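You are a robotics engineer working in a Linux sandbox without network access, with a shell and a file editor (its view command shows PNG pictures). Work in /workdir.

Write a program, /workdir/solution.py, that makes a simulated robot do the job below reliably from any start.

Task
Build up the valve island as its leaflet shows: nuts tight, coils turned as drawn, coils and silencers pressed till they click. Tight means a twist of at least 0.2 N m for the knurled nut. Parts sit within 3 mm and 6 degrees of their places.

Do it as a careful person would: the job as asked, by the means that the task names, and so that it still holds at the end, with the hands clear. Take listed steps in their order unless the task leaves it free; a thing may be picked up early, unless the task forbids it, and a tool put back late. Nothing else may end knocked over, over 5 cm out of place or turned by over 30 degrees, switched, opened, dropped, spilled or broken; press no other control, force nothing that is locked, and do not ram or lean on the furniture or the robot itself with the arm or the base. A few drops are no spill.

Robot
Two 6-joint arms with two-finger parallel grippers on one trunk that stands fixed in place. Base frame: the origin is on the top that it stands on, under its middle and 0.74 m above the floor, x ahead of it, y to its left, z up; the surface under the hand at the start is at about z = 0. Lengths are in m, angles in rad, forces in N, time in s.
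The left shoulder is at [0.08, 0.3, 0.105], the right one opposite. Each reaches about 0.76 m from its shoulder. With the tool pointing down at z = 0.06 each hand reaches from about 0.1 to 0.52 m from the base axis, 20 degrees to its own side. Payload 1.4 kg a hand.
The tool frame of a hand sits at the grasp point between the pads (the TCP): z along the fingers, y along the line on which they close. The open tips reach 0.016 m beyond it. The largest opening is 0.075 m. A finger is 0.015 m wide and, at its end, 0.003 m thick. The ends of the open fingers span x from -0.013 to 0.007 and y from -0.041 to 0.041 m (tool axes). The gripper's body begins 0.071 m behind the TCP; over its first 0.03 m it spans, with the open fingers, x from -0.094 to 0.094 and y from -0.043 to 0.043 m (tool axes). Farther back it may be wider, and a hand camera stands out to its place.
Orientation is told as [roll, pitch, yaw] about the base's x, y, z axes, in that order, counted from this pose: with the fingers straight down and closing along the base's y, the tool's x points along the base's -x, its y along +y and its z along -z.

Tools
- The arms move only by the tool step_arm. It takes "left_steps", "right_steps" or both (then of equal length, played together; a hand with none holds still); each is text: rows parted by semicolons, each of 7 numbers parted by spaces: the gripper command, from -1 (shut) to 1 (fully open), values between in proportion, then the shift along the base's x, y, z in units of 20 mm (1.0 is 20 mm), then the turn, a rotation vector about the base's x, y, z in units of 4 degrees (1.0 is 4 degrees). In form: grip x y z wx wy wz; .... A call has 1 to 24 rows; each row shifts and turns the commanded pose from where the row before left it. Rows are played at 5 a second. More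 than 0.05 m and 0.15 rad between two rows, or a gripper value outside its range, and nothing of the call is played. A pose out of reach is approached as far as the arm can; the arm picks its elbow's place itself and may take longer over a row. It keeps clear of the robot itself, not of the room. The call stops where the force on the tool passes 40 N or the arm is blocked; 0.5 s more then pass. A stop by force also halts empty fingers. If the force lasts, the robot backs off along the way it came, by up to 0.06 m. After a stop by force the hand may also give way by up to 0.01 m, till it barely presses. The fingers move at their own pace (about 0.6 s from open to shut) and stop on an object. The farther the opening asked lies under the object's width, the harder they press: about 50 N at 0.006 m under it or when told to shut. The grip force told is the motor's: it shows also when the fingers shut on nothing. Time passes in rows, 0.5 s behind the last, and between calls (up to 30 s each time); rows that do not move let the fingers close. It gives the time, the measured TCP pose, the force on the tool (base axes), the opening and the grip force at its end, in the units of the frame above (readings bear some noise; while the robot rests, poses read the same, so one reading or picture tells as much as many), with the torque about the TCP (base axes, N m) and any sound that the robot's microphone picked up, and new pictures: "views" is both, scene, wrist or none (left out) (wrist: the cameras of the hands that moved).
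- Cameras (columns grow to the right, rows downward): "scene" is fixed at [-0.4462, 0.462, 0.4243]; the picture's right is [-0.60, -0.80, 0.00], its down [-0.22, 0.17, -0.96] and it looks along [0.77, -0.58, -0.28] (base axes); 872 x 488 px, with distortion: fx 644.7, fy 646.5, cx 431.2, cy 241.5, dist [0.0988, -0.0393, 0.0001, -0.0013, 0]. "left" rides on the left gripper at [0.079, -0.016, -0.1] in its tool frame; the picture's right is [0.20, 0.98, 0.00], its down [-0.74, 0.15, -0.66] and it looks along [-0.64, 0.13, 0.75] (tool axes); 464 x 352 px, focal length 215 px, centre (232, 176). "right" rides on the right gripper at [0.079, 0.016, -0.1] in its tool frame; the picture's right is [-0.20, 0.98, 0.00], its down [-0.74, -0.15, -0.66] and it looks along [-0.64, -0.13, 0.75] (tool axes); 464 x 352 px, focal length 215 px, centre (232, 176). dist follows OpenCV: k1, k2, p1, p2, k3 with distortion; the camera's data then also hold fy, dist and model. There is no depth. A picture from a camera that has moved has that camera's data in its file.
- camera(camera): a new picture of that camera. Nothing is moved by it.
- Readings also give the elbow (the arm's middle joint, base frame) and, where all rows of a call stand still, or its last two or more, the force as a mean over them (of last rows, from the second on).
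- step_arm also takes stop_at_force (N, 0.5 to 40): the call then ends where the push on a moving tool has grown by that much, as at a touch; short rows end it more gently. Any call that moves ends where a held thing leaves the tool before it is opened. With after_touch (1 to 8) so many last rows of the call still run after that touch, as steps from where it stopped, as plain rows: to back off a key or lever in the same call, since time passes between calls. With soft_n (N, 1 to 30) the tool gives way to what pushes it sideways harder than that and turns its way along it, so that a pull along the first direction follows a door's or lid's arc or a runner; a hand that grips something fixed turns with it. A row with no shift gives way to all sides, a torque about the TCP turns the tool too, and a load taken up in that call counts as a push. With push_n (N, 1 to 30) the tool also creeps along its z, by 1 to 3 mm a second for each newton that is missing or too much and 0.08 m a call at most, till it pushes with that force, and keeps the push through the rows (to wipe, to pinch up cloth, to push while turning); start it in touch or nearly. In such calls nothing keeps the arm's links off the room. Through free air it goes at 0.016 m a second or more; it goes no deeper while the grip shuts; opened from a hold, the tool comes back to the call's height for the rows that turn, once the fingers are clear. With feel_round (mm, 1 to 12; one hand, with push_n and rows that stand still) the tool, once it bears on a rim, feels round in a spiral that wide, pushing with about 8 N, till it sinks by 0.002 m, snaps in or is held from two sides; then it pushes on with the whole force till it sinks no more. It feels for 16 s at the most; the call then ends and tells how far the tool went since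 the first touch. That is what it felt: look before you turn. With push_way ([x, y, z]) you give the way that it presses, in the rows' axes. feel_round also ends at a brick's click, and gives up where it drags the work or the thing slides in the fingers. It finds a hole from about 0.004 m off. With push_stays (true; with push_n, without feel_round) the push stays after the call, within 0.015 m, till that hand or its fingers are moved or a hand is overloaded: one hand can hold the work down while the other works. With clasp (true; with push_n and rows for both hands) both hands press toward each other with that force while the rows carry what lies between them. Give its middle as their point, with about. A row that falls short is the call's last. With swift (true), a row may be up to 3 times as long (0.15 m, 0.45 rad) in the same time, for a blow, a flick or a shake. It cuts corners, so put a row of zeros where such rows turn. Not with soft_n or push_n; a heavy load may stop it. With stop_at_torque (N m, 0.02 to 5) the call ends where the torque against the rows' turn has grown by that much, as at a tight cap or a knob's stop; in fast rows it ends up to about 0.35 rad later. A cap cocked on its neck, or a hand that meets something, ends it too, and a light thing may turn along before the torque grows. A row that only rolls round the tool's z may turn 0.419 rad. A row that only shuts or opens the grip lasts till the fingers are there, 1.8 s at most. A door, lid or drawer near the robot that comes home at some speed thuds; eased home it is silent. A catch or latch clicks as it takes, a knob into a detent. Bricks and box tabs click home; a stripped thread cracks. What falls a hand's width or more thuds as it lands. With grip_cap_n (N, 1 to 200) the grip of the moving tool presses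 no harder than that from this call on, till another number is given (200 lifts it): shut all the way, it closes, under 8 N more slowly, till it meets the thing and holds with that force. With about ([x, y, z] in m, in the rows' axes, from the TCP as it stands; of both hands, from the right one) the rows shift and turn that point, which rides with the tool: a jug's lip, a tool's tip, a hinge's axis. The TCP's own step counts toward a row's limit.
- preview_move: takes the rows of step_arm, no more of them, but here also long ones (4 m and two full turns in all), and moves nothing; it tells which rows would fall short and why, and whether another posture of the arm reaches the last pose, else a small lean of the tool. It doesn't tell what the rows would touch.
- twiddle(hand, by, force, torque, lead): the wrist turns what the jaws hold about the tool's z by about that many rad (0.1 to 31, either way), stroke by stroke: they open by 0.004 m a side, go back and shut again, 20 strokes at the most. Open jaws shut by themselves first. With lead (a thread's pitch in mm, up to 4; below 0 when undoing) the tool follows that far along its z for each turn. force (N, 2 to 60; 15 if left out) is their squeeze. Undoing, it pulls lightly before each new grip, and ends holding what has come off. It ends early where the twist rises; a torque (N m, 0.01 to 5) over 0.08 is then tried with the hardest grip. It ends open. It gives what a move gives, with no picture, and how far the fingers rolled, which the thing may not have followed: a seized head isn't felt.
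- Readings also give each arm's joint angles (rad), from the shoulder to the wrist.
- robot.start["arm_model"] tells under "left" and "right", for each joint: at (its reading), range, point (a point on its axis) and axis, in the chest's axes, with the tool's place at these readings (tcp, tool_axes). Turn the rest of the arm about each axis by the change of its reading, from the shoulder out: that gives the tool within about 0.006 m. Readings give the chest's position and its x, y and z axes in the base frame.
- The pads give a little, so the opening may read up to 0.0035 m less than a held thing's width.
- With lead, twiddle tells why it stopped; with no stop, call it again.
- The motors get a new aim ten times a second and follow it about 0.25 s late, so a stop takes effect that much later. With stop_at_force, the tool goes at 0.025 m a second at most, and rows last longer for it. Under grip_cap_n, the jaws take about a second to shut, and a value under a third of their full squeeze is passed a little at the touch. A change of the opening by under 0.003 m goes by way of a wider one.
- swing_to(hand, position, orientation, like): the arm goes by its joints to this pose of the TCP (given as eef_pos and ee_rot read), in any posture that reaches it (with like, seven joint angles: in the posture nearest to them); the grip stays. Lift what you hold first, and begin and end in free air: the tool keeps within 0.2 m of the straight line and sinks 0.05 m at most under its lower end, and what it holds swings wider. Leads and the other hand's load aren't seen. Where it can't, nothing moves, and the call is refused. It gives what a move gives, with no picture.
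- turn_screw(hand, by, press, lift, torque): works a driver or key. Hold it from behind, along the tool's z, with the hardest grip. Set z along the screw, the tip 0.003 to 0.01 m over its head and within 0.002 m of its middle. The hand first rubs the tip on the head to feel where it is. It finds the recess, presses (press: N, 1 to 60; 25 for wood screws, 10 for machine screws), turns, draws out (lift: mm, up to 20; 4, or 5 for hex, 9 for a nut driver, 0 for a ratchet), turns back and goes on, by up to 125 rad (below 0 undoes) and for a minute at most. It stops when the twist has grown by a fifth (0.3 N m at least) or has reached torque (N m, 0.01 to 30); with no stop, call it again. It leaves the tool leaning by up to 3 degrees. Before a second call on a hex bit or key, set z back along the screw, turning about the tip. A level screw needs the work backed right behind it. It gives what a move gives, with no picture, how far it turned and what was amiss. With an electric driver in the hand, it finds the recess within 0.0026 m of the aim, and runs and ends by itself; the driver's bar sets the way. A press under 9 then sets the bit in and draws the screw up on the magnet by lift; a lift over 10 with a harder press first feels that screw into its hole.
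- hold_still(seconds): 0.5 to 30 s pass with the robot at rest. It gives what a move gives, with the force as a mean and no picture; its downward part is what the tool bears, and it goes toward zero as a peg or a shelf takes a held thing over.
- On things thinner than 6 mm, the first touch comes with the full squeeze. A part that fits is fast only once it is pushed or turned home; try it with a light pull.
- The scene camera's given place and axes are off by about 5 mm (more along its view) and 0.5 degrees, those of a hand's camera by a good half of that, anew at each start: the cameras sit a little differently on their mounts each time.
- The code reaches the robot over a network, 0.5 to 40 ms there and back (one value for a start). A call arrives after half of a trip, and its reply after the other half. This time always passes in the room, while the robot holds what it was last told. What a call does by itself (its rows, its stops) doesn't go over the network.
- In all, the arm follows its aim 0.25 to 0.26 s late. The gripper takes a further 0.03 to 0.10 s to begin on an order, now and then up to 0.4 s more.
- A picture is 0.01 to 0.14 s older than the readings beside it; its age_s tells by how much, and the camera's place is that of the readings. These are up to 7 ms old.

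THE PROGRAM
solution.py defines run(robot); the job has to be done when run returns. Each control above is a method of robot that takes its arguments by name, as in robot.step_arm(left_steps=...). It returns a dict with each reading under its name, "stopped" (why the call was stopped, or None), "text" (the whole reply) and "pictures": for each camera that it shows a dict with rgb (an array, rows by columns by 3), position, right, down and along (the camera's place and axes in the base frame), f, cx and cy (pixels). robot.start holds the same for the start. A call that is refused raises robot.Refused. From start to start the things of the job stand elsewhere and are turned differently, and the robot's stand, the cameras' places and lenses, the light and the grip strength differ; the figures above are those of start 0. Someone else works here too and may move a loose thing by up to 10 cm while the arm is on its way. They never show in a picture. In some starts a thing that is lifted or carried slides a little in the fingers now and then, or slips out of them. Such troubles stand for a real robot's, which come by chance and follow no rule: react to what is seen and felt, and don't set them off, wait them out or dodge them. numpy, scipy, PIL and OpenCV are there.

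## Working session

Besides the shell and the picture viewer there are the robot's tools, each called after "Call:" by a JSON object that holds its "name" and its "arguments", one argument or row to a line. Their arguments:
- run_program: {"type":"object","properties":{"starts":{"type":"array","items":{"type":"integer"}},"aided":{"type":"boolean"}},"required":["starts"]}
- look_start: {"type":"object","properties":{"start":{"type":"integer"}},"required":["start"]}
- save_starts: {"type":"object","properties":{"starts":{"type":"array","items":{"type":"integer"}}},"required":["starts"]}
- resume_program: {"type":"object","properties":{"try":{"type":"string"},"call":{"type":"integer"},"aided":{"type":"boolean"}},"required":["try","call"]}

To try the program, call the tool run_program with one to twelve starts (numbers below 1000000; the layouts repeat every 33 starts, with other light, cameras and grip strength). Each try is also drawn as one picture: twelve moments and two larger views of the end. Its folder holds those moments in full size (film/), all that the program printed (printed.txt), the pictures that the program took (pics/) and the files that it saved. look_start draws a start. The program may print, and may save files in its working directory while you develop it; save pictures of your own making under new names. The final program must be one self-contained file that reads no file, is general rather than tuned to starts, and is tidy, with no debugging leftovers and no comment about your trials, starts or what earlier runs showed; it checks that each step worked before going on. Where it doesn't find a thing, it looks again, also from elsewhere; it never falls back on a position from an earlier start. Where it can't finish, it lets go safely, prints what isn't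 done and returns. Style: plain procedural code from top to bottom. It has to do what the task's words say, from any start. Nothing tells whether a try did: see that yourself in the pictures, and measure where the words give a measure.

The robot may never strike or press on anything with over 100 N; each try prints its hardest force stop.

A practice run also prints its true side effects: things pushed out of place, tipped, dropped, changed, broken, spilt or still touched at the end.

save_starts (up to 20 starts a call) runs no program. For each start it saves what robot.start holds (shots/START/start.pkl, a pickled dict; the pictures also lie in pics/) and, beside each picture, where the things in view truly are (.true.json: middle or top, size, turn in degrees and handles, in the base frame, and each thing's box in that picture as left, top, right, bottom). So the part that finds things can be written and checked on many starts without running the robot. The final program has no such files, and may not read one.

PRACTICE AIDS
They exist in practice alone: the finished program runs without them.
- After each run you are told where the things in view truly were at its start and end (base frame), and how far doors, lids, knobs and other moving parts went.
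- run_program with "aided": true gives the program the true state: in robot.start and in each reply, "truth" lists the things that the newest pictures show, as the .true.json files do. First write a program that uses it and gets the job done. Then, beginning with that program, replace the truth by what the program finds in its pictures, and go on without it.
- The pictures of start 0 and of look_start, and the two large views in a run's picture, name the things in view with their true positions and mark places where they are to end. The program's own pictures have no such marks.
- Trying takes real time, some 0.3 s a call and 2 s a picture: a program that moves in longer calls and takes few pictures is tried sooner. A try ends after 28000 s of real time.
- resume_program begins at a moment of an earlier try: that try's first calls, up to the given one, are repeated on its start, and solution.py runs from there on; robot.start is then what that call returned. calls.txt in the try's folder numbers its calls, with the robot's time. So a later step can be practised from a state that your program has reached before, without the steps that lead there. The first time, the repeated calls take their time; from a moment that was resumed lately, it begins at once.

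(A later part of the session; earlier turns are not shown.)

```bash
cd /workdir; cat > dev/ends.py <<'E'
import sys,os,cv2,numpy as np
out,k=sys.argv[1],int(sys.argv[2]); T=[]
for run in sys.argv[3:]:
    F=sorted((f for f in os.listdir(run+'/pics') if f.endswith('png')),key=lambda f:int(f.split('_')[0]))
    for f in F[-k:]:
        im=cv2.imread(run+'/pics/'+f)[:260]; cv2.putText(im,run.split('_')[-1]+' '+f,(4,252),0,.5,(0,255,255),1); T.append(im)
while len(T)%3: T.append(T[0]*0)
cv2.imwrite(out,np.vstack([np.hstack(T[i:i+3]) for i in range(0,len(T),3)]))
E
python3 dev/ends.py /tmp/a.png 3 runs/039_start{20,27,29}; python3 dev/ends.py /tmp/b.png 2 runs/039_start{21,22,23,24,25,26,28}; ls runs/039_start20; head -3 runs/039_start22/calls.txt; cat runs/039_start22/printed.txt
```

```text
calls.txt
film
film.png
pics
printed.txt
solution.py
1 3.9 s step_arm
2 7.8 s step_arm
3 7.8 s camera
The valve island is built.
```

View /tmp/a.png

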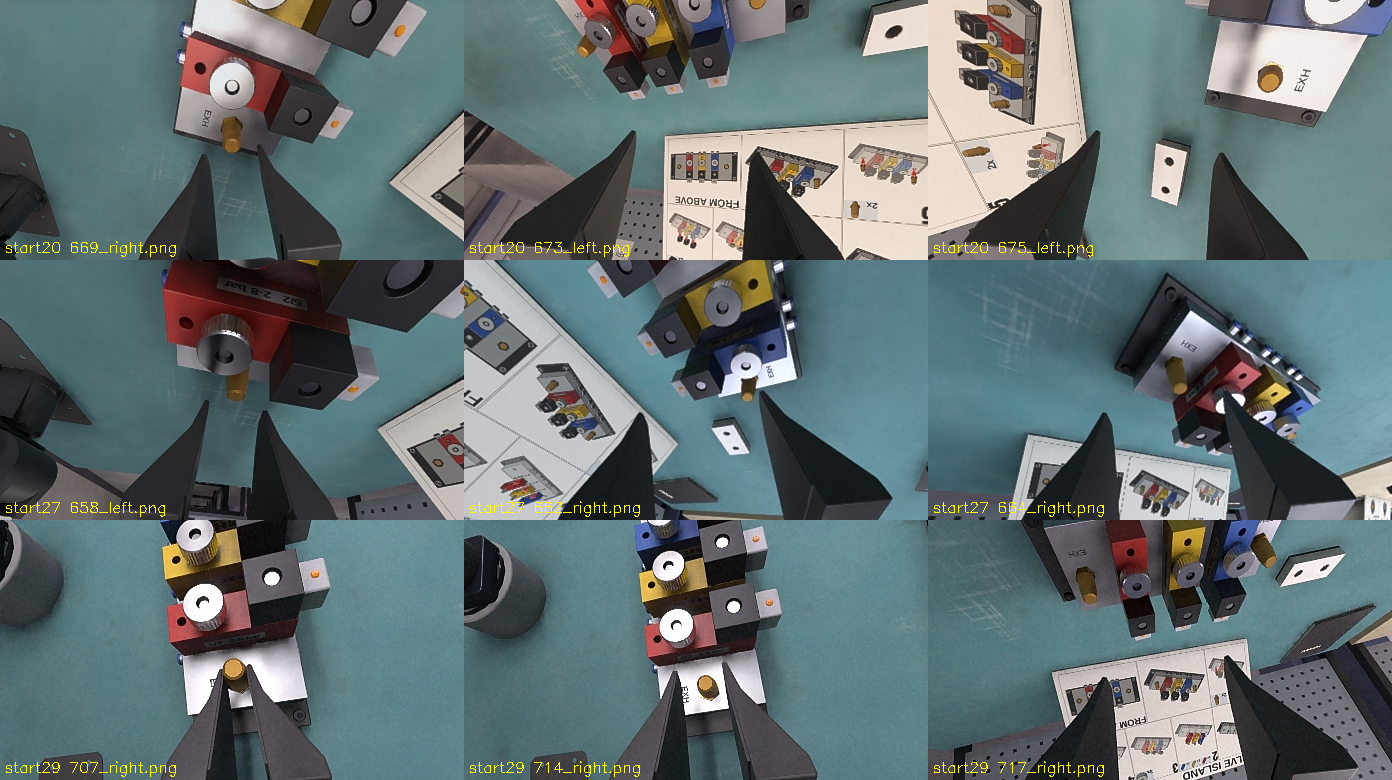

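View /tmp/b.png

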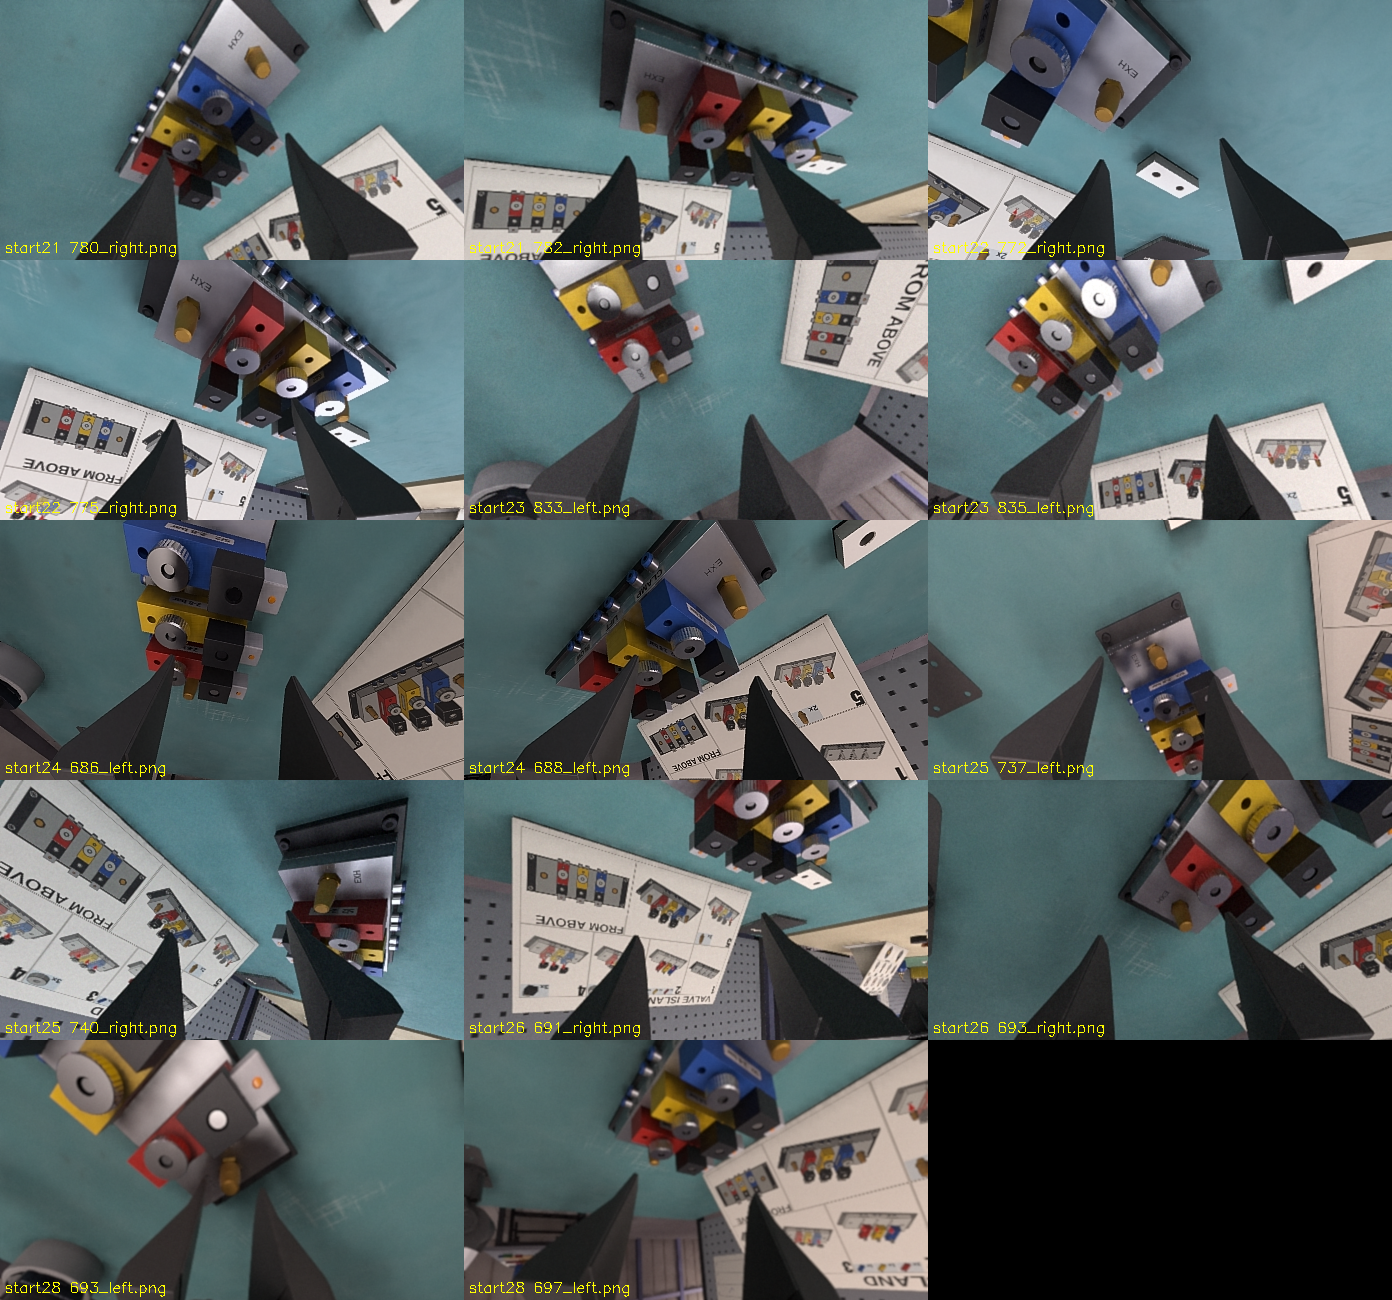

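```bash
cd /workdir && md5sum solution.py /tmp/final_v1.py && wc -l solution.py && grep -n -i -E "open\(|pickle|truth|imwrite|np\.save|DEV" solution.py | head
```

```text
66ba0721f31b1805aa1c0dbd664814c6  solution.py
66ba0721f31b1805aa1c0dbd664814c6  /tmp/final_v1.py
2231 solution.py
```

Call:
{"name": "run_program", "arguments": {
  "starts": [30,31,32],
  "aided": false
}}

```text
start 30: the program ran to its end; ended at 1266 s after 615 calls; force stops 0; side effects: none; picture: runs/040_start30/film.png
truly, at the start (base frame, m): blue valve middle [0.417, 0.021, 0.026], turned 28.0 degrees; yellow valve middle [0.255, 0.259, 0.026], turned 174.0 degrees; red valve middle [0.2, 0.183, 0.026], turned -90.0 degrees; solenoid coil middle [0.356, -0.238, 0.013], turned 37.0 degrees; knurled nut middle [0.146, -0.323, 0.008], turned -131.0 degrees; solenoid coil middle [0.236, -0.441, 0.013], turned -29.0 degrees; knurled nut middle [0.139, -0.075, 0.008], turned 173.0 degrees; solenoid coil middle [0.439, -0.071, 0.013], turned 178.0 degrees; silencer middle [0.501, 0.206, 0.022], turned -97.0 degrees; silencer middle [0.307, 0.161, 0.022], turned -2.0 degrees; silencer stand middle [0.365, 0.205, 0.009], turned -90.0 degrees; leaflet middle [0.601, -0.091, 0.133], turned -98.0 degrees; notebook middle [0.64, 0.45, 0.007], turned -82.0 degrees
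truly, at the end (base frame, m): blue valve middle [0.29, 0.03, 0.058], turned -90.0 degrees; yellow valve middle [0.29, -0.02, 0.058], turned -90.0 degrees; red valve middle [0.29, -0.07, 0.058], turned -90.0 degrees; knurled nut middle [0.276, -0.02, 0.068], turned -48.0 degrees; solenoid coil middle [0.326, -0.02, 0.073], turned -89.0 degrees; knurled nut middle [0.276, -0.07, 0.068], turned 69.0 degrees; solenoid coil middle [0.326, 0.03, 0.073], turned -90.0 degrees; knurled nut middle [0.276, 0.03, 0.068], turned -18.0 degrees; solenoid coil middle [0.326, -0.07, 0.073], turned -90.0 degrees; silencer middle [0.29, -0.114, 0.043], turned 1.0 degrees; silencer middle [0.29, 0.074, 0.043], turned -31.0 degrees; silencer stand middle [0.365, 0.205, 0.009], turned -90.0 degrees; leaflet middle [0.601, -0.091, 0.133], turned -98.0 degrees
The valve island is built.

start 31: the program ran to its end; ended at 1633 s after 835 calls; force stops 0; side effects: none; picture: runs/040_start31/film.png
truly, at the start (base frame, m): blue valve middle [0.229, 0.249, 0.026], turned -64.0 degrees; yellow valve middle [0.448, 0.257, 0.026], turned -134.0 degrees; red valve middle [0.311, 0.404, 0.026], turned 139.0 degrees; knurled nut middle [0.383, -0.123, 0.008], turned 173.0 degrees; solenoid coil middle [0.24, -0.343, 0.013], turned 55.0 degrees; knurled nut middle [0.083, -0.157, 0.008], turned -83.0 degrees; knurled nut middle [0.332, -0.295, 0.008], turned -111.0 degrees; solenoid coil middle [0.245, -0.221, 0.013], turned 121.0 degrees; silencer middle [0.273, 0.173, 0.022], turned 54.0 degrees; silencer middle [0.379, 0.04, 0.022], turned -169.0 degrees; silencer stand middle [0.365, 0.205, 0.009], turned -90.0 degrees; leaflet middle [0.562, -0.041, 0.133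], turned -82.0 degrees; notebook middle [0.64, 0.45, 0.007], turned -82.0 degrees
truly, at the end (base frame, m): blue valve middle [0.29, 0.03, 0.058], turned -90.0 degrees; yellow valve middle [0.29, -0.02, 0.058], turned -90.0 degrees; red valve middle [0.29, -0.07, 0.058], turned -90.0 degrees; knurled nut middle [0.276, -0.07, 0.068], turned 179.0 degrees; solenoid coil middle [0.326, -0.02, 0.073], turned -90.0 degrees; knurled nut middle [0.276, -0.02, 0.068], turned -6.0 degrees; solenoid coil middle [0.326, 0.03, 0.073], turned -90.0 degrees; knurled nut middle [0.276, 0.03, 0.068], turned 112.0 degrees; solenoid coil middle [0.326, -0.07, 0.073], turned -90.0 degrees; silencer middle [0.29, 0.074, 0.043], turned -176.0 degrees; silencer middle [0.29, -0.114, 0.043], turned 153.0 degrees; silencer stand middle [0.365, 0.205, 0.009], turned -90.0 degrees; leaflet middle [0.562, -0.041, 0.133], turned -82.0 degrees
The valve island is built.

start 32: the program ran to its end; ended at 1252 s after 630 calls; force stops 0; side effects: none; picture: runs/040_start32/film.png
truly, at the start (base frame, m): blue valve middle [0.262, 0.573, 0.026], turned 5.0 degrees; yellow valve middle [0.397, 0.281, 0.026], turned 178.0 degrees; red valve middle [0.213, 0.383, 0.026], turned -98.0 degrees; knurled nut middle [0.189, 0.112, 0.008], turned 167.0 degrees; solenoid coil middle [0.396, -0.047, 0.013], turned 99.0 degrees; knurled nut middle [0.347, -0.169, 0.008], turned -176.0 degrees; solenoid coil middle [0.274, -0.005, 0.013], turned 45.0 degrees; silencer middle [0.276, 0.453, 0.022], turned -75.0 degrees; silencer middle [0.42, 0.079, 0.022], turned 12.0 degrees; silencer stand middle [0.365, 0.405, 0.009], turned -90.0 degrees; leaflet middle [0.592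, 0.062, 0.133], turned -100.0 degrees; notebook middle [0.64, 0.65, 0.007], turned -82.0 degrees
truly, at the end (base frame, m): blue valve middle [0.29, 0.23, 0.058], turned -90.0 degrees; yellow valve middle [0.29, 0.18, 0.058], turned -90.0 degrees; red valve middle [0.29, 0.13, 0.058], turned -90.0 degrees; knurled nut middle [0.276, 0.18, 0.068], turned 135.0 degrees; solenoid coil middle [0.326, 0.23, 0.073], turned -90.0 degrees; knurled nut middle [0.276, 0.23, 0.068], turned -129.0 degrees; solenoid coil middle [0.326, 0.13, 0.073], turned -90.0 degrees; knurled nut middle [0.276, 0.13, 0.068], turned -141.0 degrees; solenoid coil middle [0.326, 0.18, 0.073], turned -90.0 degrees; silencer middle [0.29, 0.274, 0.043], turned 5.0 degrees; silencer middle [0.29, 0.086, 0.043], turned 162.0 degrees; silencer stand middle [0.365, 0.405, 0.009], turned -90.0 degrees; leaflet middle [0.592, 0.062, 0.133], turned -100.0 degrees
The valve island is built.
```

```bash
cd /workdir && python3 dev/ends.py /tmp/a.png 3 runs/040_start30 runs/040_start31 runs/040_start32; ls runs/040_start31; ls -d runs/039* runs/040*; head -c 2500 runs/040_start31/calls.txt; echo; echo ...; sed -n '200,215p' runs/040_start31/calls.txt | cut -c1-400
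```

```text
calls.txt
film
film.png
pics
printed.txt
solution.py
runs/039_start20
runs/039_start21
runs/039_start22
runs/039_start23
runs/039_start24
runs/039_start25
runs/039_start26
runs/039_start27
runs/039_start28
runs/039_start29
runs/040_start30
runs/040_start31
runs/040_start32
1 3.9 s step_arm
2 7.8 s step_arm
3 7.8 s camera
4 8.4 s camera
5 11.7 s step_arm
6 11.8 s camera
7 15.2 s step_arm
8 15.3 s camera
9 20.5 s step_arm
10 20.5 s camera
11 22.7 s step_arm
12 22.7 s camera
13 28.1 s step_arm
14 28.2 s camera
15 32.9 s step_arm
16 32.9 s camera
17 34.7 s step_arm
18 34.7 s camera
19 37.3 s step_arm
20 37.3 s camera
21 42.6 s step_arm
22 42.7 s camera
23 48.4 s step_arm
24 53.8 s step_arm
25 56.3 s step_arm
26 56.4 s camera
27 62.0 s step_arm
28 64.3 s step_arm
29 64.4 s camera
30 67.6 s step_arm
31 67.6 s camera
32 72.4 s step_arm
33 72.5 s camera
34 78.2 s step_arm
35 79.1 s step_arm
36 79.1 s camera
37 83.6 s step_arm
38 86.2 s step_arm
39 86.3 s camera
40 90.7 s step_arm
41 90.8 s camera
42 94.8 s step_arm
43 94.9 s camera
44 100.6 s step_arm
45 102.9 s step_arm
46 103.0 s camera
47 105.4 s step_arm
48 105.5 s camera
49 109.6 s step_arm
50 109.6 s camera
51 112.9 s step_arm
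52 112.9 s camera
53 116.1 s step_arm
54 116.1 s camera
55 121.8 s step_arm
56 123.8 s step_arm
57 123.8 s camera
58 129.9 s step_arm
59 131.4 s step_arm
60 131.4 s camera
61 134.5 s step_arm
62 134.5 s camera
63 140.4 s step_arm
64 145.7 s step_arm
65 150.1 s step_arm
66 150.1 s camera
67 154.0 s step_arm
68 154.0 s camera
69 157.0 s step_arm
70 157.1 s camera
71 162.8 s step_arm
72 165.1 s step_arm
73 170.7 s step_arm
74 170.7 s camera
75 174.3 s step_arm
76 174.3 s camera
77 179.2 s step_arm
78 179.2 s camera
79 185.3 s step_arm
80 186.1 s step_arm
81 186.1 s camera
82 192.3 s step_arm
83 194.8 s step_arm
84 194.8 s camera
85 201.0 s step_arm
86 203.8 s step_arm
87 209.6 s step_arm
88 209.6 s camera
89 213.8 s step_arm
90 213.9 s camera
91 217.7 s step_arm
92 217.7 s camera
93 223.3 s step_arm
94 223.3 s camera
95 229.1 s step_arm
96 229.2 s camera
97 232.3 s step_arm
98 232.3 s camera
99 237.6 s step_arm
100 263.4 s step_arm
101 263.5 s camera
102 266.0 s step_arm
103 266.0 s camera
104 267.9 s step_arm
105 267.9 s camera
106 269.1 s step_arm
107 269.1 s camera
108 270.5 s step_arm
109 271.8 s step_arm
110 273.0 s step_arm
111 278.0 s step_arm
112 278.0 s camera
113 279.6 s step_arm
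114 279.6 s camera
115 280.6 s step_arm
116 280.6 s camera
117 285.8 s step_arm
118 287.5 s step_arm
119 288.4 s step_arm
120 290.4 s step_arm
121 291.3 s step_arm
122 291.4 s camera
123 296.0 s step_arm
124 296.0 s camera
125 298.5 s step_arm
126 298.6 s camera
127 300.5 s step_arm
128 300.5 s camera
129 301.6 s step_arm
130 301.6 s camera
131 303.0 s step_arm
132 304.3 
...
200 402.8 s camera
201 403.9 s step_arm
202 403.9 s camera
203 405.6 s step_arm
204 407.3 s step_arm
205 408.2 s step_arm
206 409.2 s step_arm
207 410.1 s step_arm
208 417.4 s step_arm
209 418.9 s step_arm
210 423.8 s step_arm
211 424.7 s step_arm
212 424.8 s camera
213 426.5 s step_arm
214 428.2 s step_arm
215 429.4 s step_arm
```

View /workdir/runs/040_start31/film.png

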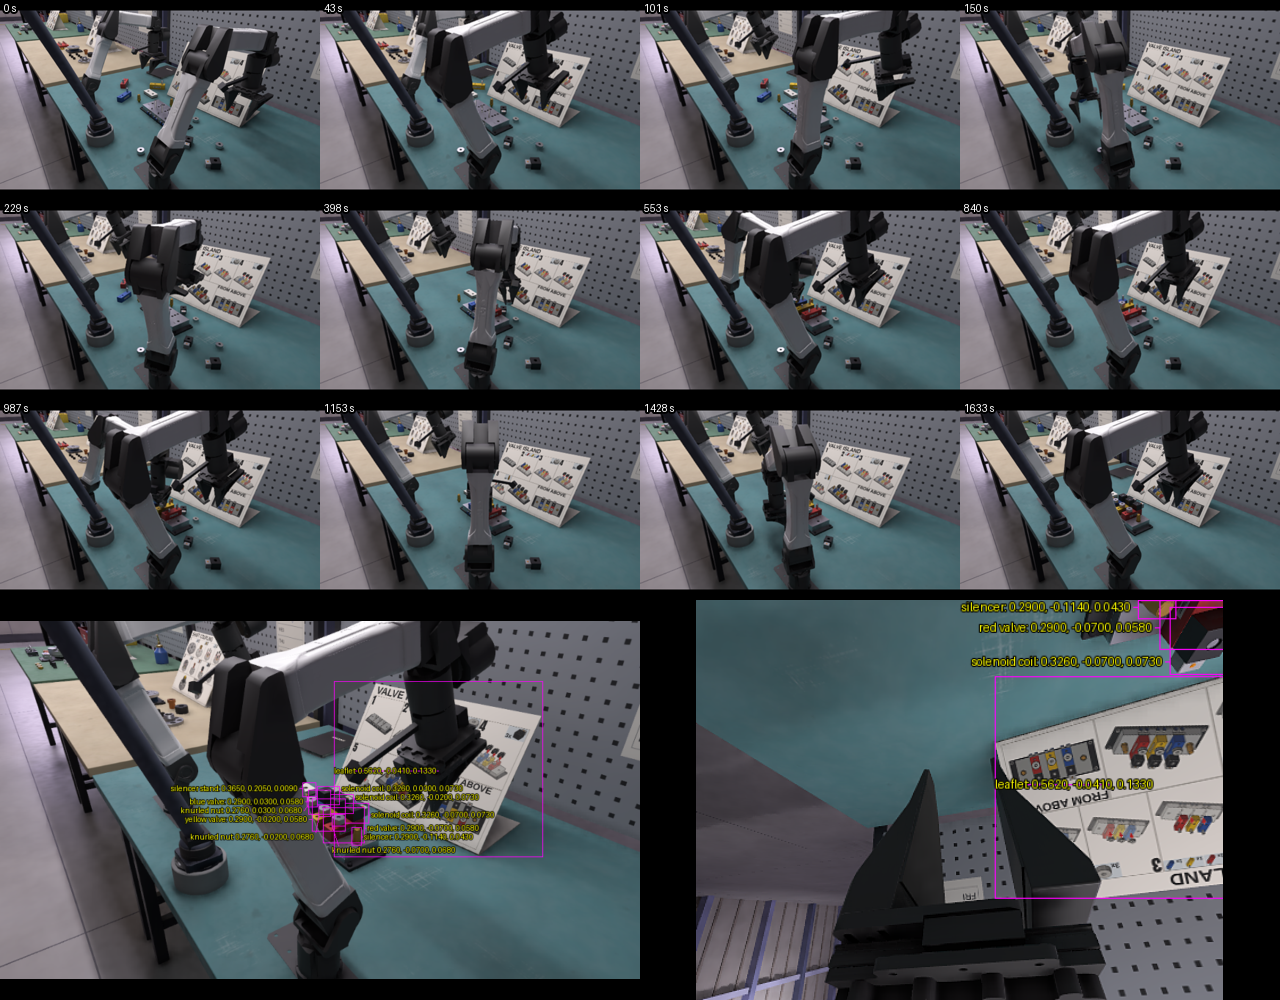

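View /tmp/a.png

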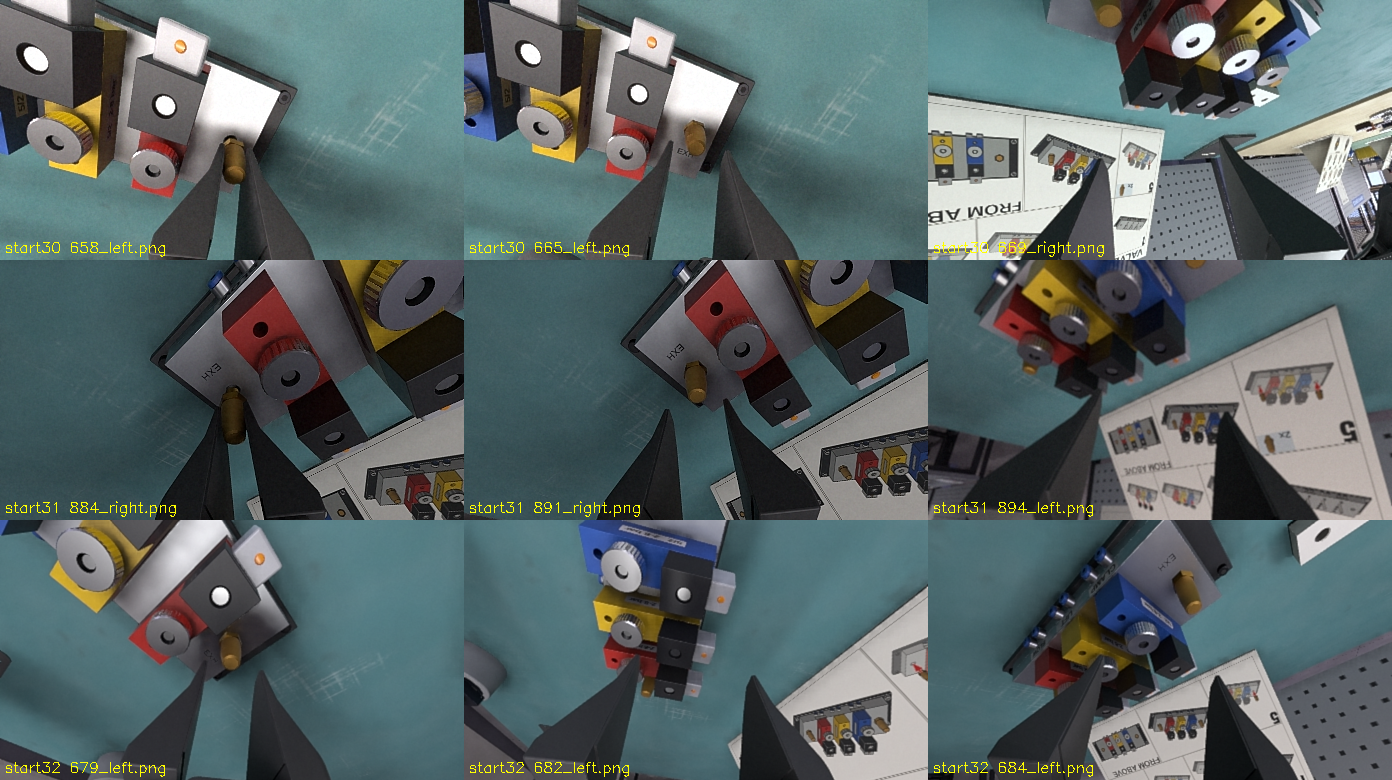

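```bash
cd /workdir && for d in runs/039* runs/040*; do echo "$d calls=$(wc -l < $d/calls.txt) pics=$(ls $d/pics/*.png 2>/dev/null | wc -l) $(awk '{print $4}' $d/calls.txt | sort | uniq -c | tr '\n' ' ' | tr -s ' ') | $(cat $d/printed.txt | tr '\n' ' ')"; done; ls runs/040_start31/pics | head -8; grep -n "^def " solution.py | tail -70
```

```text
runs/039_start20 calls=619 pics=144  141 camera 9 preview_move 469 step_arm  | The valve island is built. 
runs/039_start21 calls=728 pics=141  138 camera 96 preview_move 494 step_arm  | The valve island is built. 
runs/039_start22 calls=718 pics=149  146 camera 3 preview_move 569 step_arm  | The valve island is built. 
runs/039_start23 calls=779 pics=161  158 camera 92 preview_move 529 step_arm  | The valve island is built. 
runs/039_start24 calls=632 pics=143  140 camera 22 preview_move 470 step_arm  | The valve island is built. 
runs/039_start25 calls=684 pics=152  149 camera 17 preview_move 518 step_arm  | The valve island is built. 
runs/039_start26 calls=638 pics=145  142 camera 18 preview_move 478 step_arm  | The valve island is built. 
runs/039_start27 calls=610 pics=137  134 camera 17 preview_move 459 step_arm  | The valve island is built. 
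runs/039_start28 calls=643 pics=131  128 camera 59 preview_move 456 step_arm  | The valve island is built. 
runs/039_start29 calls=661 pics=150  147 camera 16 preview_move 498 step_arm  | The valve island is built. 
runs/040_start30 calls=615 pics=145  142 camera 16 preview_move 457 step_arm  | The valve island is built. 
runs/040_start31 calls=835 pics=162  159 camera 8 preview_move 668 step_arm  | The valve island is built. 
runs/040_start32 calls=630 pics=143  140 camera 15 preview_move 475 step_arm  | The valve island is built. 
000_left.json
000_left.png
000_right.json
000_right.png
000_scene.json
000_scene.png
004_left.json
004_left.png
1261:def likely_poses(kind, all_clues, place, count):
1287:def sunk_by(part):
1295:def best_fit(part, views, centre, reach):
1323:def hunt(hand, part, views, centre):
1340:def search(part):
1365:def nearer_hand(place):
1381:def grasps(centre, width, turns, cost=0.0, gape=18, leans=np.arange(-180, 180, 7.5)):
1388:def spares_part(kind, grasp):
1413:def heights(kind, pose):
1418:def on_island(pose):
1422:def above(hand, T, height):
1431:def elbow_room(space, T, near, hover, least=0.004):
1442:def grasp_room(hand, part, grasp):
1446:def closing_gap(space, T, width):
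1452:def spins(kind):
1457:def grasp_costs(kind, poses, lift):
1474:def headroom(part):
1480:def can_pick(part):
1489:def stopovers(part):
1505:def tipping_costs(kind):
1513:def cheapest_chain(costs, tipping, goals, toll):
1537:def failures(hand, T, failed):
1542:def cramp(part, pose, hand, grasp, at_start, at_seat):
1552:def plan(part, seat, between_poses=()):
1584:def next_move(parts, seat):
1594:def skin(kind):
1606:def odd_grasp(part, points, normals, genes):
1623:def odd_grasps(hand, part):
1644:def open_places(hand, part, grasp):
1656:def odd_move(part):
1673:def among_things(part):
1680:def share_in_view(part, camera):
1686:def fit_near(view, part):
1705:def see_again(view, part):
1723:def holds(hand, width, slack=0.004):
1727:def fit_held(view, least_gain):
1753:def let_go(hand, state):
1760:def still_held(hand):
1767:def rise(hand, T, near, hover):
1777:def fly_over(hand, T, height):
1782:def push(hand, force, count, **options):
1788:def has_room(hand, part, grasp, T):
1793:def close_on(hand, part, grasp):
1806:def pick(hand, part, grasp):
1837:def set_down(hand, pose, lying):
1864:def shifted_piece(piece, by):
1870:def island_shape(but=None):
1877:def fit_island(view, seat, mask, but=None):
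1887:def sight_seat(hand, seat, least_gain=0.27):
1896:def line_up(hand, seat, gaps):
1917:def learn_from_stall(hand, seat):
1927:def lower_in(hand, kind, T, way, feel):
1953:def put_on(hand, pose, seat):
1978:def off_seat(view, part, height=0.0):
1991:def sits(off):
2000:def best_stroke(part):
2021:def tighten(part):
2078:def leaflet_steps():
2088:def open_steps():
2093:def way_to_seat(part, step):
2097:def move_aside(part):
2105:def make_way(steps):
2118:def put_back(hand, start):
2130:def carry_out(move, seat=None):
2145:def finish(part, hand=None):
2153:def seen_seated(part, views):
2164:def install(step):
2187:def inspect():
2200:def build():
2220:def run(robot):
```

```bash
cd /workdir && sed -n 1920,2231p solution.py
```

```text
    if seen is not None:
        into, ray = inv(seen) @ hand_pose(hand), (part["in_hand"] - arm["mount"])[:3, 3]
        step = ray * (ENTRY[part["kind"]] - 0.0005 - (into @ part["in_hand"])[2, 3]) / (into[2, :3] @ ray)
        if norm(step) < 0.006:
            part["in_hand"] = part["gripped"] = shift(*step) @ part["in_hand"]


def lower_in(hand, kind, T, way, feel):
    """Lowers the lined-up part onto its seat, presses it home and eases off; tells whether it got there."""
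    rests_at = THREAD_START if kind == "nut" else 0.0
    clicked, home = WORLD["clicked"], hand_pose(hand)[2, 3] - way + rests_at
    on_rim = max(0.0025, (ENTRY[kind] - rests_at) / 2)

    def short():
        return hand_pose(hand)[2, 3] - home

    glide(hand, shift(z=rests_at) @ T, 0.002, stop_at_force=12)
    if feel and short() > on_rim and still_held(hand):
        push(hand, 12, 4, feel_round=3)
        glide(hand, shift(z=-max(0.0, short())) @ hand_pose(hand), 0.002, stop_at_force=12)
    if WORLD["clicked"] <= clicked and short() > on_rim or not still_held(hand):
        return False
    if kind in ("valve", "nut"):
        push(hand, 8 if kind == "valve" else 4, 6)
        return still_held(hand) and short() < 0.0025
    for force in (18, 27):
        push(hand, force, 6)
        if WORLD["clicked"] > clicked or short() > 0.0025 or not still_held(hand):
            break
    push(hand, 4, 8)
    return still_held(hand) and WORLD["clicked"] > clicked


def put_on(hand, pose, seat):
    """Carries the held part to its seat and sets it in at this pose; tells whether that worked."""
    part, turned = ARMS[hand]["held"], inv(WORLD["manifold"]) @ pose
    (near, hover), T = heights(part["kind"], pose), pose @ inv(part["in_hand"])
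    arrived = fly_over(hand, T, hover)
    if not still_held(hand) or not arrived:
        return False
    for attempt in range(4):
        lined_up = line_up(hand, turned, (0.008, 0.003, 0.0024, 0.002, 0.0016))
        if not lined_up:
            break
        if lower_in(hand, part["kind"], *lined_up, feel=attempt == 2):
            let_go(hand, "placed")
            part.update(seat=seat, pose=WORLD["manifold"] @ seat)
        if not still_held(hand):
            break
        learn_from_stall(hand, turned)
        rise(hand, T, near - 0.002, near + 0.002)
        if not still_held(hand):
            break
    rise(hand, T, near, hover)
    still_held(hand)
    return part["state"] == "placed"


def off_seat(view, part, height=0.0):
    """How far a placed part is seen to be from its seat, or None if it is not seen there."""
    kind, camera, model = part["kind"], camera_pose(view), among_things(part)
    own = paint(np.zeros(SIZE, np.uint8), model["solids"], inv(camera) @ part["pose"] @ shift(z=height))
    X = fit_island(view, part["seat"], view["mask"] | grown(own, 5), part) @ part["seat"]
    view["seat height"] = (camera @ X)[2, 3]
    covariance = spread(0.3, 0.3, 1, 1, 1, 0.01 if kind in ROUND else 4)
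    found = max((fit(view["image"], view["mask"], model, X @ shift(z=z), covariance, (4, 3, 2, 2))
                 for z in (0, 0.003, 0.006, 0.009, 0.012)),
                key=lambda f: f["score"] - 15 * abs(delta(X, f["pose"])[2] - height))
    return delta(X, found["pose"]) if found["score"] > 0.45 else None


def sits(off):
    return off is not None and norm(off[:2]) < 0.002 and -0.003 < off[2] < 0.0025 and norm(off[3:]) < np.radians(5)


# ---------------------------------------------------------------- tightening a nut

STROKE_OPENING = 0.036


def best_stroke(part):
    """The hand, the grasp and the span of turns (high to low) with which a nut on its stud is best turned."""
    options = []
    for hand, lean in itertools.product(SIDE, (0, -0.15, 0.15, -0.3, -0.45)):
        grasp = frame(ry(lean), (0, 0, 0.012 + 0.006 * abs(lean))) @ PINCH
        space, (x, y, _) = grasp_room(hand, part, {"opening": STROKE_OPENING}), part["pose"][:3, 3] - BASES[hand]

        def free(a):
            T = part["pose"] @ frame(rz(a)) @ grasp
            return (leeway(hand, np.array([T, shift(z=0.01) @ T])).min() > 0.06
                    and clearance(space, posture(hand, shift(z=0.003) @ T)) > 0.005)

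        turns = np.arctan2(y, x) - yaw_of(part["pose"]) + np.linspace(1.65, -1.65, 34)
        for span in (list(run) for ok, run in itertools.groupby(turns, free) if ok):
            if len(span) > 4:
                entry = max(span, key=lambda a: elbow_room(space, part["pose"] @ frame(rz(a), (0, 0, 0.015)) @ grasp,
                                                           0.008, 0.035) - 0.001 * abs(a - np.mean(span)))
                options.append((len(span) * (1 - 1.5 * abs(lean)), hand, grasp, span[0], span[-1], entry))
    return max(options, key=lambda option: option[0])[1:] if options else None


def tighten(part):
    """Runs a nut down its stud stroke by stroke and twists it tight; tells whether it is down and tight."""
    stroke = best_stroke(part)
    if stroke is None:
        return False
    hand, grasp, first, last, entry = stroke
    arm, axis = ARMS[hand], part["pose"]

    def angle():
        return entry + yaw_of(inv(axis @ frame(rz(entry))) @ hand_pose(hand) @ inv(grasp))

    def turn(to, step, lead=0.0, **options):
        start = angle()
        turns = np.linspace(start, to, int(abs(to - start) / step) + 2)[1:]
        return play(hand, [as_read(hand, axis @ frame(rz(a), (0, 0, max(0.0, height + (a - start) * lead))) @ grasp)
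                           for a in turns], **options)

    lift_clear(hand, 0.045)
    T = axis @ frame(rz(entry)) @ grasp
    if not fly_over(hand, T, 0.05):
        return False
    glide(hand, shift(z=0.025) @ T)
    come_to_rest(hand)
    view = look(hand)
    off, tight = off_seat(view, part, THREAD_START), False
    axis = shift(z=view["seat height"] - axis[2, 3]) @ axis
    T = axis @ frame(rz(entry)) @ grasp
    if off is not None and off[2] > -0.003:
        arm["grip"], height = STROKE_OPENING, np.clip(off[2], 0.0, THREAD_START)
        glide(hand, shift(z=height) @ T, 0.005, stop_at_force=25)
        for _ in range(int(55 / (first - last)) + 2):
            if not turn(first, 0.14, stop_at_torque=0.6):
                break
            grip(hand, 0.0, grip_cap_n=30)
            if not holds(hand, 0.026):
                break
            snug = not turn(last, 0.14, LEAD, stop_at_torque=0.2) or arm["torque"][2] > 0.16
            height = max(0.0, height - (first - angle()) * LEAD)
            if snug:
                grip(hand, STROKE_OPENING)
                turn(min(first, entry + 0.2), 0.14)
                grip(hand, 0.0, grip_cap_n=45)
                turn(angle() - 0.4, 0.05)
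                tight = arm["torque"][2] > 0.32
            grip(hand, STROKE_OPENING)
            if tight:
                break
        grip(hand, STROKE_OPENING, grip_cap_n=200)
        turn(entry, 0.14)
    glide(hand, shift(z=0.025) @ T, 0.008)
    off = off_seat(look(hand), part)
    rise(hand, T, 0.025, 0.05)
    return tight and sits(off)


# ---------------------------------------------------------------- the job

def leaflet_steps():
    """What goes where on the manifold, in the leaflet's order."""
    steps = [("valve", colour, (0, y, 0), colour + " valve") for colour, y in STATIONS.items()]
    steps += [("nut", "grey", (-14, y, 28), "nut of the %s valve" % colour) for colour, y in STATIONS.items()]
    steps += [("coil", "grey", (28, y, 28), "coil of the %s valve" % colour) for colour, y in STATIONS.items()]
    steps += [("silencer", "yellow", (0, 94 * side, -11), hand + " silencer") for hand, side in SIDE.items()]
    return [{"kind": kind, "colour": colour, "seat": shift(*np.array(at) / 1000), "name": name}
            for kind, colour, at, name in steps]


def open_steps():
    seats = [part["seat"] for part in WORLD["parts"] if part["state"] == "placed"]
    return [step for step in leaflet_steps() if not any(np.allclose(seat, step["seat"]) for seat in seats)]


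def way_to_seat(part, step):
    return norm((part["pose"] - WORLD["manifold"] @ step["seat"])[:3, 3])


def move_aside(part):
    """Sets a loose part down on free table."""
    for _ in range(4):
        move = (part["state"] == "loose" or search(part)) and plan(part, None, stopovers(part))
        if not move or carry_out(move):
            break


def make_way(steps):
    """Moves aside the parts that could no longer be picked up once the earlier ones are on the manifold."""
    real = WORLD["parts"]
    for part in [part for part in real if part["state"] == "loose" and part["kind"] in ("nut", "coil", "silencer")]:
        earlier = itertools.takewhile(lambda step: step["kind"] != part["kind"], steps)
        WORLD["parts"] = real + [dict(step, state="placed", pose=WORLD["manifold"] @ step["seat"]) for step in earlier]
        close = norm(place_of(part) - WORLD["manifold"][:3, 3]) < 0.15
        shut_in = close and (headroom(part) < 0.012 or not can_pick(part))
        WORLD["parts"] = real
        if shut_in:
            move_aside(part)


def put_back(hand, start):
    """Frees the hand of a part that can't be put where it should: where it came from, else on any free table."""
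    part = ARMS[hand]["held"]
    for pose in ([] if on_island(start) else [start]) + open_places(hand, dict(part, pose=start), part["grasp"])[:3]:
        if still_held(hand):
            set_down(hand, pose, pose)
    if still_held(hand):
        glide(hand, shift(z=-hand_pose(hand)[2, 3]) @ hand_pose(hand), 0.005, stop_at_force=14)
        let_go(hand, "lost")
        rise(hand, hand_pose(hand), 0.025, 0.065)


def carry_out(move, seat=None):
    """Picks the part up and sets it down or on its seat. What fails is noted, so that it is next tried otherwise."""
    hand, part, grasp = move["hand"], move["part"], move["grasp"]
    part["pose"] = move["start"]
    if not pick(hand, part, grasp):
        WORLD["failed"].append((hand, move["start"] @ grasp["pose"]))
        return False
    if put_on(hand, move["goal"], seat) if move["last"] else set_down(hand, move["goal"], move["rest"]):
        return True
    if ARMS[hand]["held"]:
        WORLD["failed"].append((hand, move["goal"] @ grasp["pose"]))
        put_back(hand, move["start"])
    return False


def finish(part, hand=None):
    """Tightens a part that was just put on, if it is a nut, and checks by eye that it sits as drawn."""
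    done = any(tighten(part) for _ in range(2)) if part["kind"] == "nut" else seen_seated(part, [look(hand)])
    if not done:
        part["state"] = "lost"
    return done


def seen_seated(part, views):
    """Whether one of the views shows a placed part on its seat as drawn. If need be, two closer ones are added."""
    for k in range(len(views) + 2):
        if k >= len(views):
            earlier = [camera_pose(view) for view in views]
            views += filter(None, [look_at(nearer_hand(place_of(part)), place_of(part), 0.16, earlier)])
        if any(sits(off_seat(view, part)) for view in views[k:k + 1]):
            return True
    return False


def install(step):
    """Brings a part of the step's sort onto its seat, a stray one on the island first. Tells whether it did."""
    fresh_looks = 2
    for _ in range(16):
        parts = [part for part in WORLD["parts"] if alike(part, step) and part["state"] != "placed"]
        if not all(part["state"] == "loose" or search(part) or search(part) for part in parts):
            return False
        nearest = min(parts, key=lambda part: (not on_island(part["pose"]), way_to_seat(part, step)))
        if step["kind"] == "nut" and way_to_seat(nearest, step) < 0.01 and tilt_of(nearest["pose"]) < 0.15:
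            nearest.update(state="placed", seat=step["seat"], pose=WORLD["manifold"] @ step["seat"])
            if finish(nearest):
                return True
            continue
        move = next_move([nearest] if on_island(nearest["pose"]) else parts, step["seat"])
        if move is None:
            if not fresh_looks:
                return False
            nearest["state"], fresh_looks = "lost", fresh_looks - 1
        elif carry_out(move, step["seat"]) and move["last"] and finish(move["part"], move["hand"]):
            return True
    return False


def inspect():
    """Looks over the coils and silencers. Those out of place, or all if more were heard to pop, are put on anew."""
    views, parts = [], [part for part in WORLD["parts"] if part["kind"] in ("coil", "silencer")]
    for part in parts:
        if not seen_seated(part, views):
            part["state"] = "lost"
    seated = [part for part in parts if part["state"] == "placed"]
    if WORLD["clicked"] < len(seated):
        WORLD["clicked"] = len(seated)
        for part in seated:
            part["state"] = "loose"


def build():
    survey()
    if WORLD["manifold"] is None:
        print("The manifold was not found.")
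        return
    find_leaflet()
    map_table()
    for fallen in (False, True):
        take_stock(WORLD["views"], fallen)
    for hand in SIDE:
        choose_parking(hand)
    make_way(leaflet_steps())
    for _ in range(3):
        if not open_steps() or not all(install(step) for step in open_steps()):
            break
        inspect()
    for hand in SIDE:
        park(hand)


def run(robot):
    begin(robot)
    WORLD["parts"] = [{"kind": step["kind"], "colour": step["colour"], "state": "lost", "pose": None}
                      for step in leaflet_steps() + [{"kind": "stand", "colour": "grey"}]]
    try:
        build()
    except robot.Refused as refusal:
        print("The robot refused a call:", refusal)
        for hand in filter(still_held, SIDE):
            put_back(hand, ARMS[hand]["held"]["pose"])
    steps = open_steps()
    print("Not done: " + ", ".join(step["name"] for step in steps) if steps else "The valve island is built.")
```

```bash
cd /workdir && python3 - <<'E'
import glob
for d in sorted(glob.glob('runs/039*')+glob.glob('runs/040*')):
    L=[l.split() for l in open(d+'/calls.txt')]
    runs=[];n=0;t0=0
    for l in L:
        if l[3]=='camera':
            if n>=20: runs.append((int(t0),n))
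            n=0;t0=float(l[1])
        elif l[3]=='step_arm': n+=1
    print(d[-7:],runs)
E
```

```text
start20 [(430, 64), (651, 66), (870, 56)]
start21 [(431, 56), (630, 71), (844, 61)]
start22 [(409, 104), (678, 52), (817, 66), (1035, 56)]
start23 [(448, 61), (650, 60), (864, 68)]
start24 [(447, 56), (650, 57), (846, 64)]
start25 [(511, 64), (739, 66), (961, 74)]
start26 [(441, 62), (659, 56), (861, 58)]
start27 [(427, 66), (645, 64), (860, 57)]
start28 [(403, 59), (605, 60), (820, 73)]
start29 [(444, 56), (666, 64), (878, 58)]
start30 [(445, 57), (659, 56), (870, 57)]
start31 [(424, 105), (684, 68), (848, 88), (1119, 88)]
start32 [(375, 65), (589, 58), (802, 66)]
```

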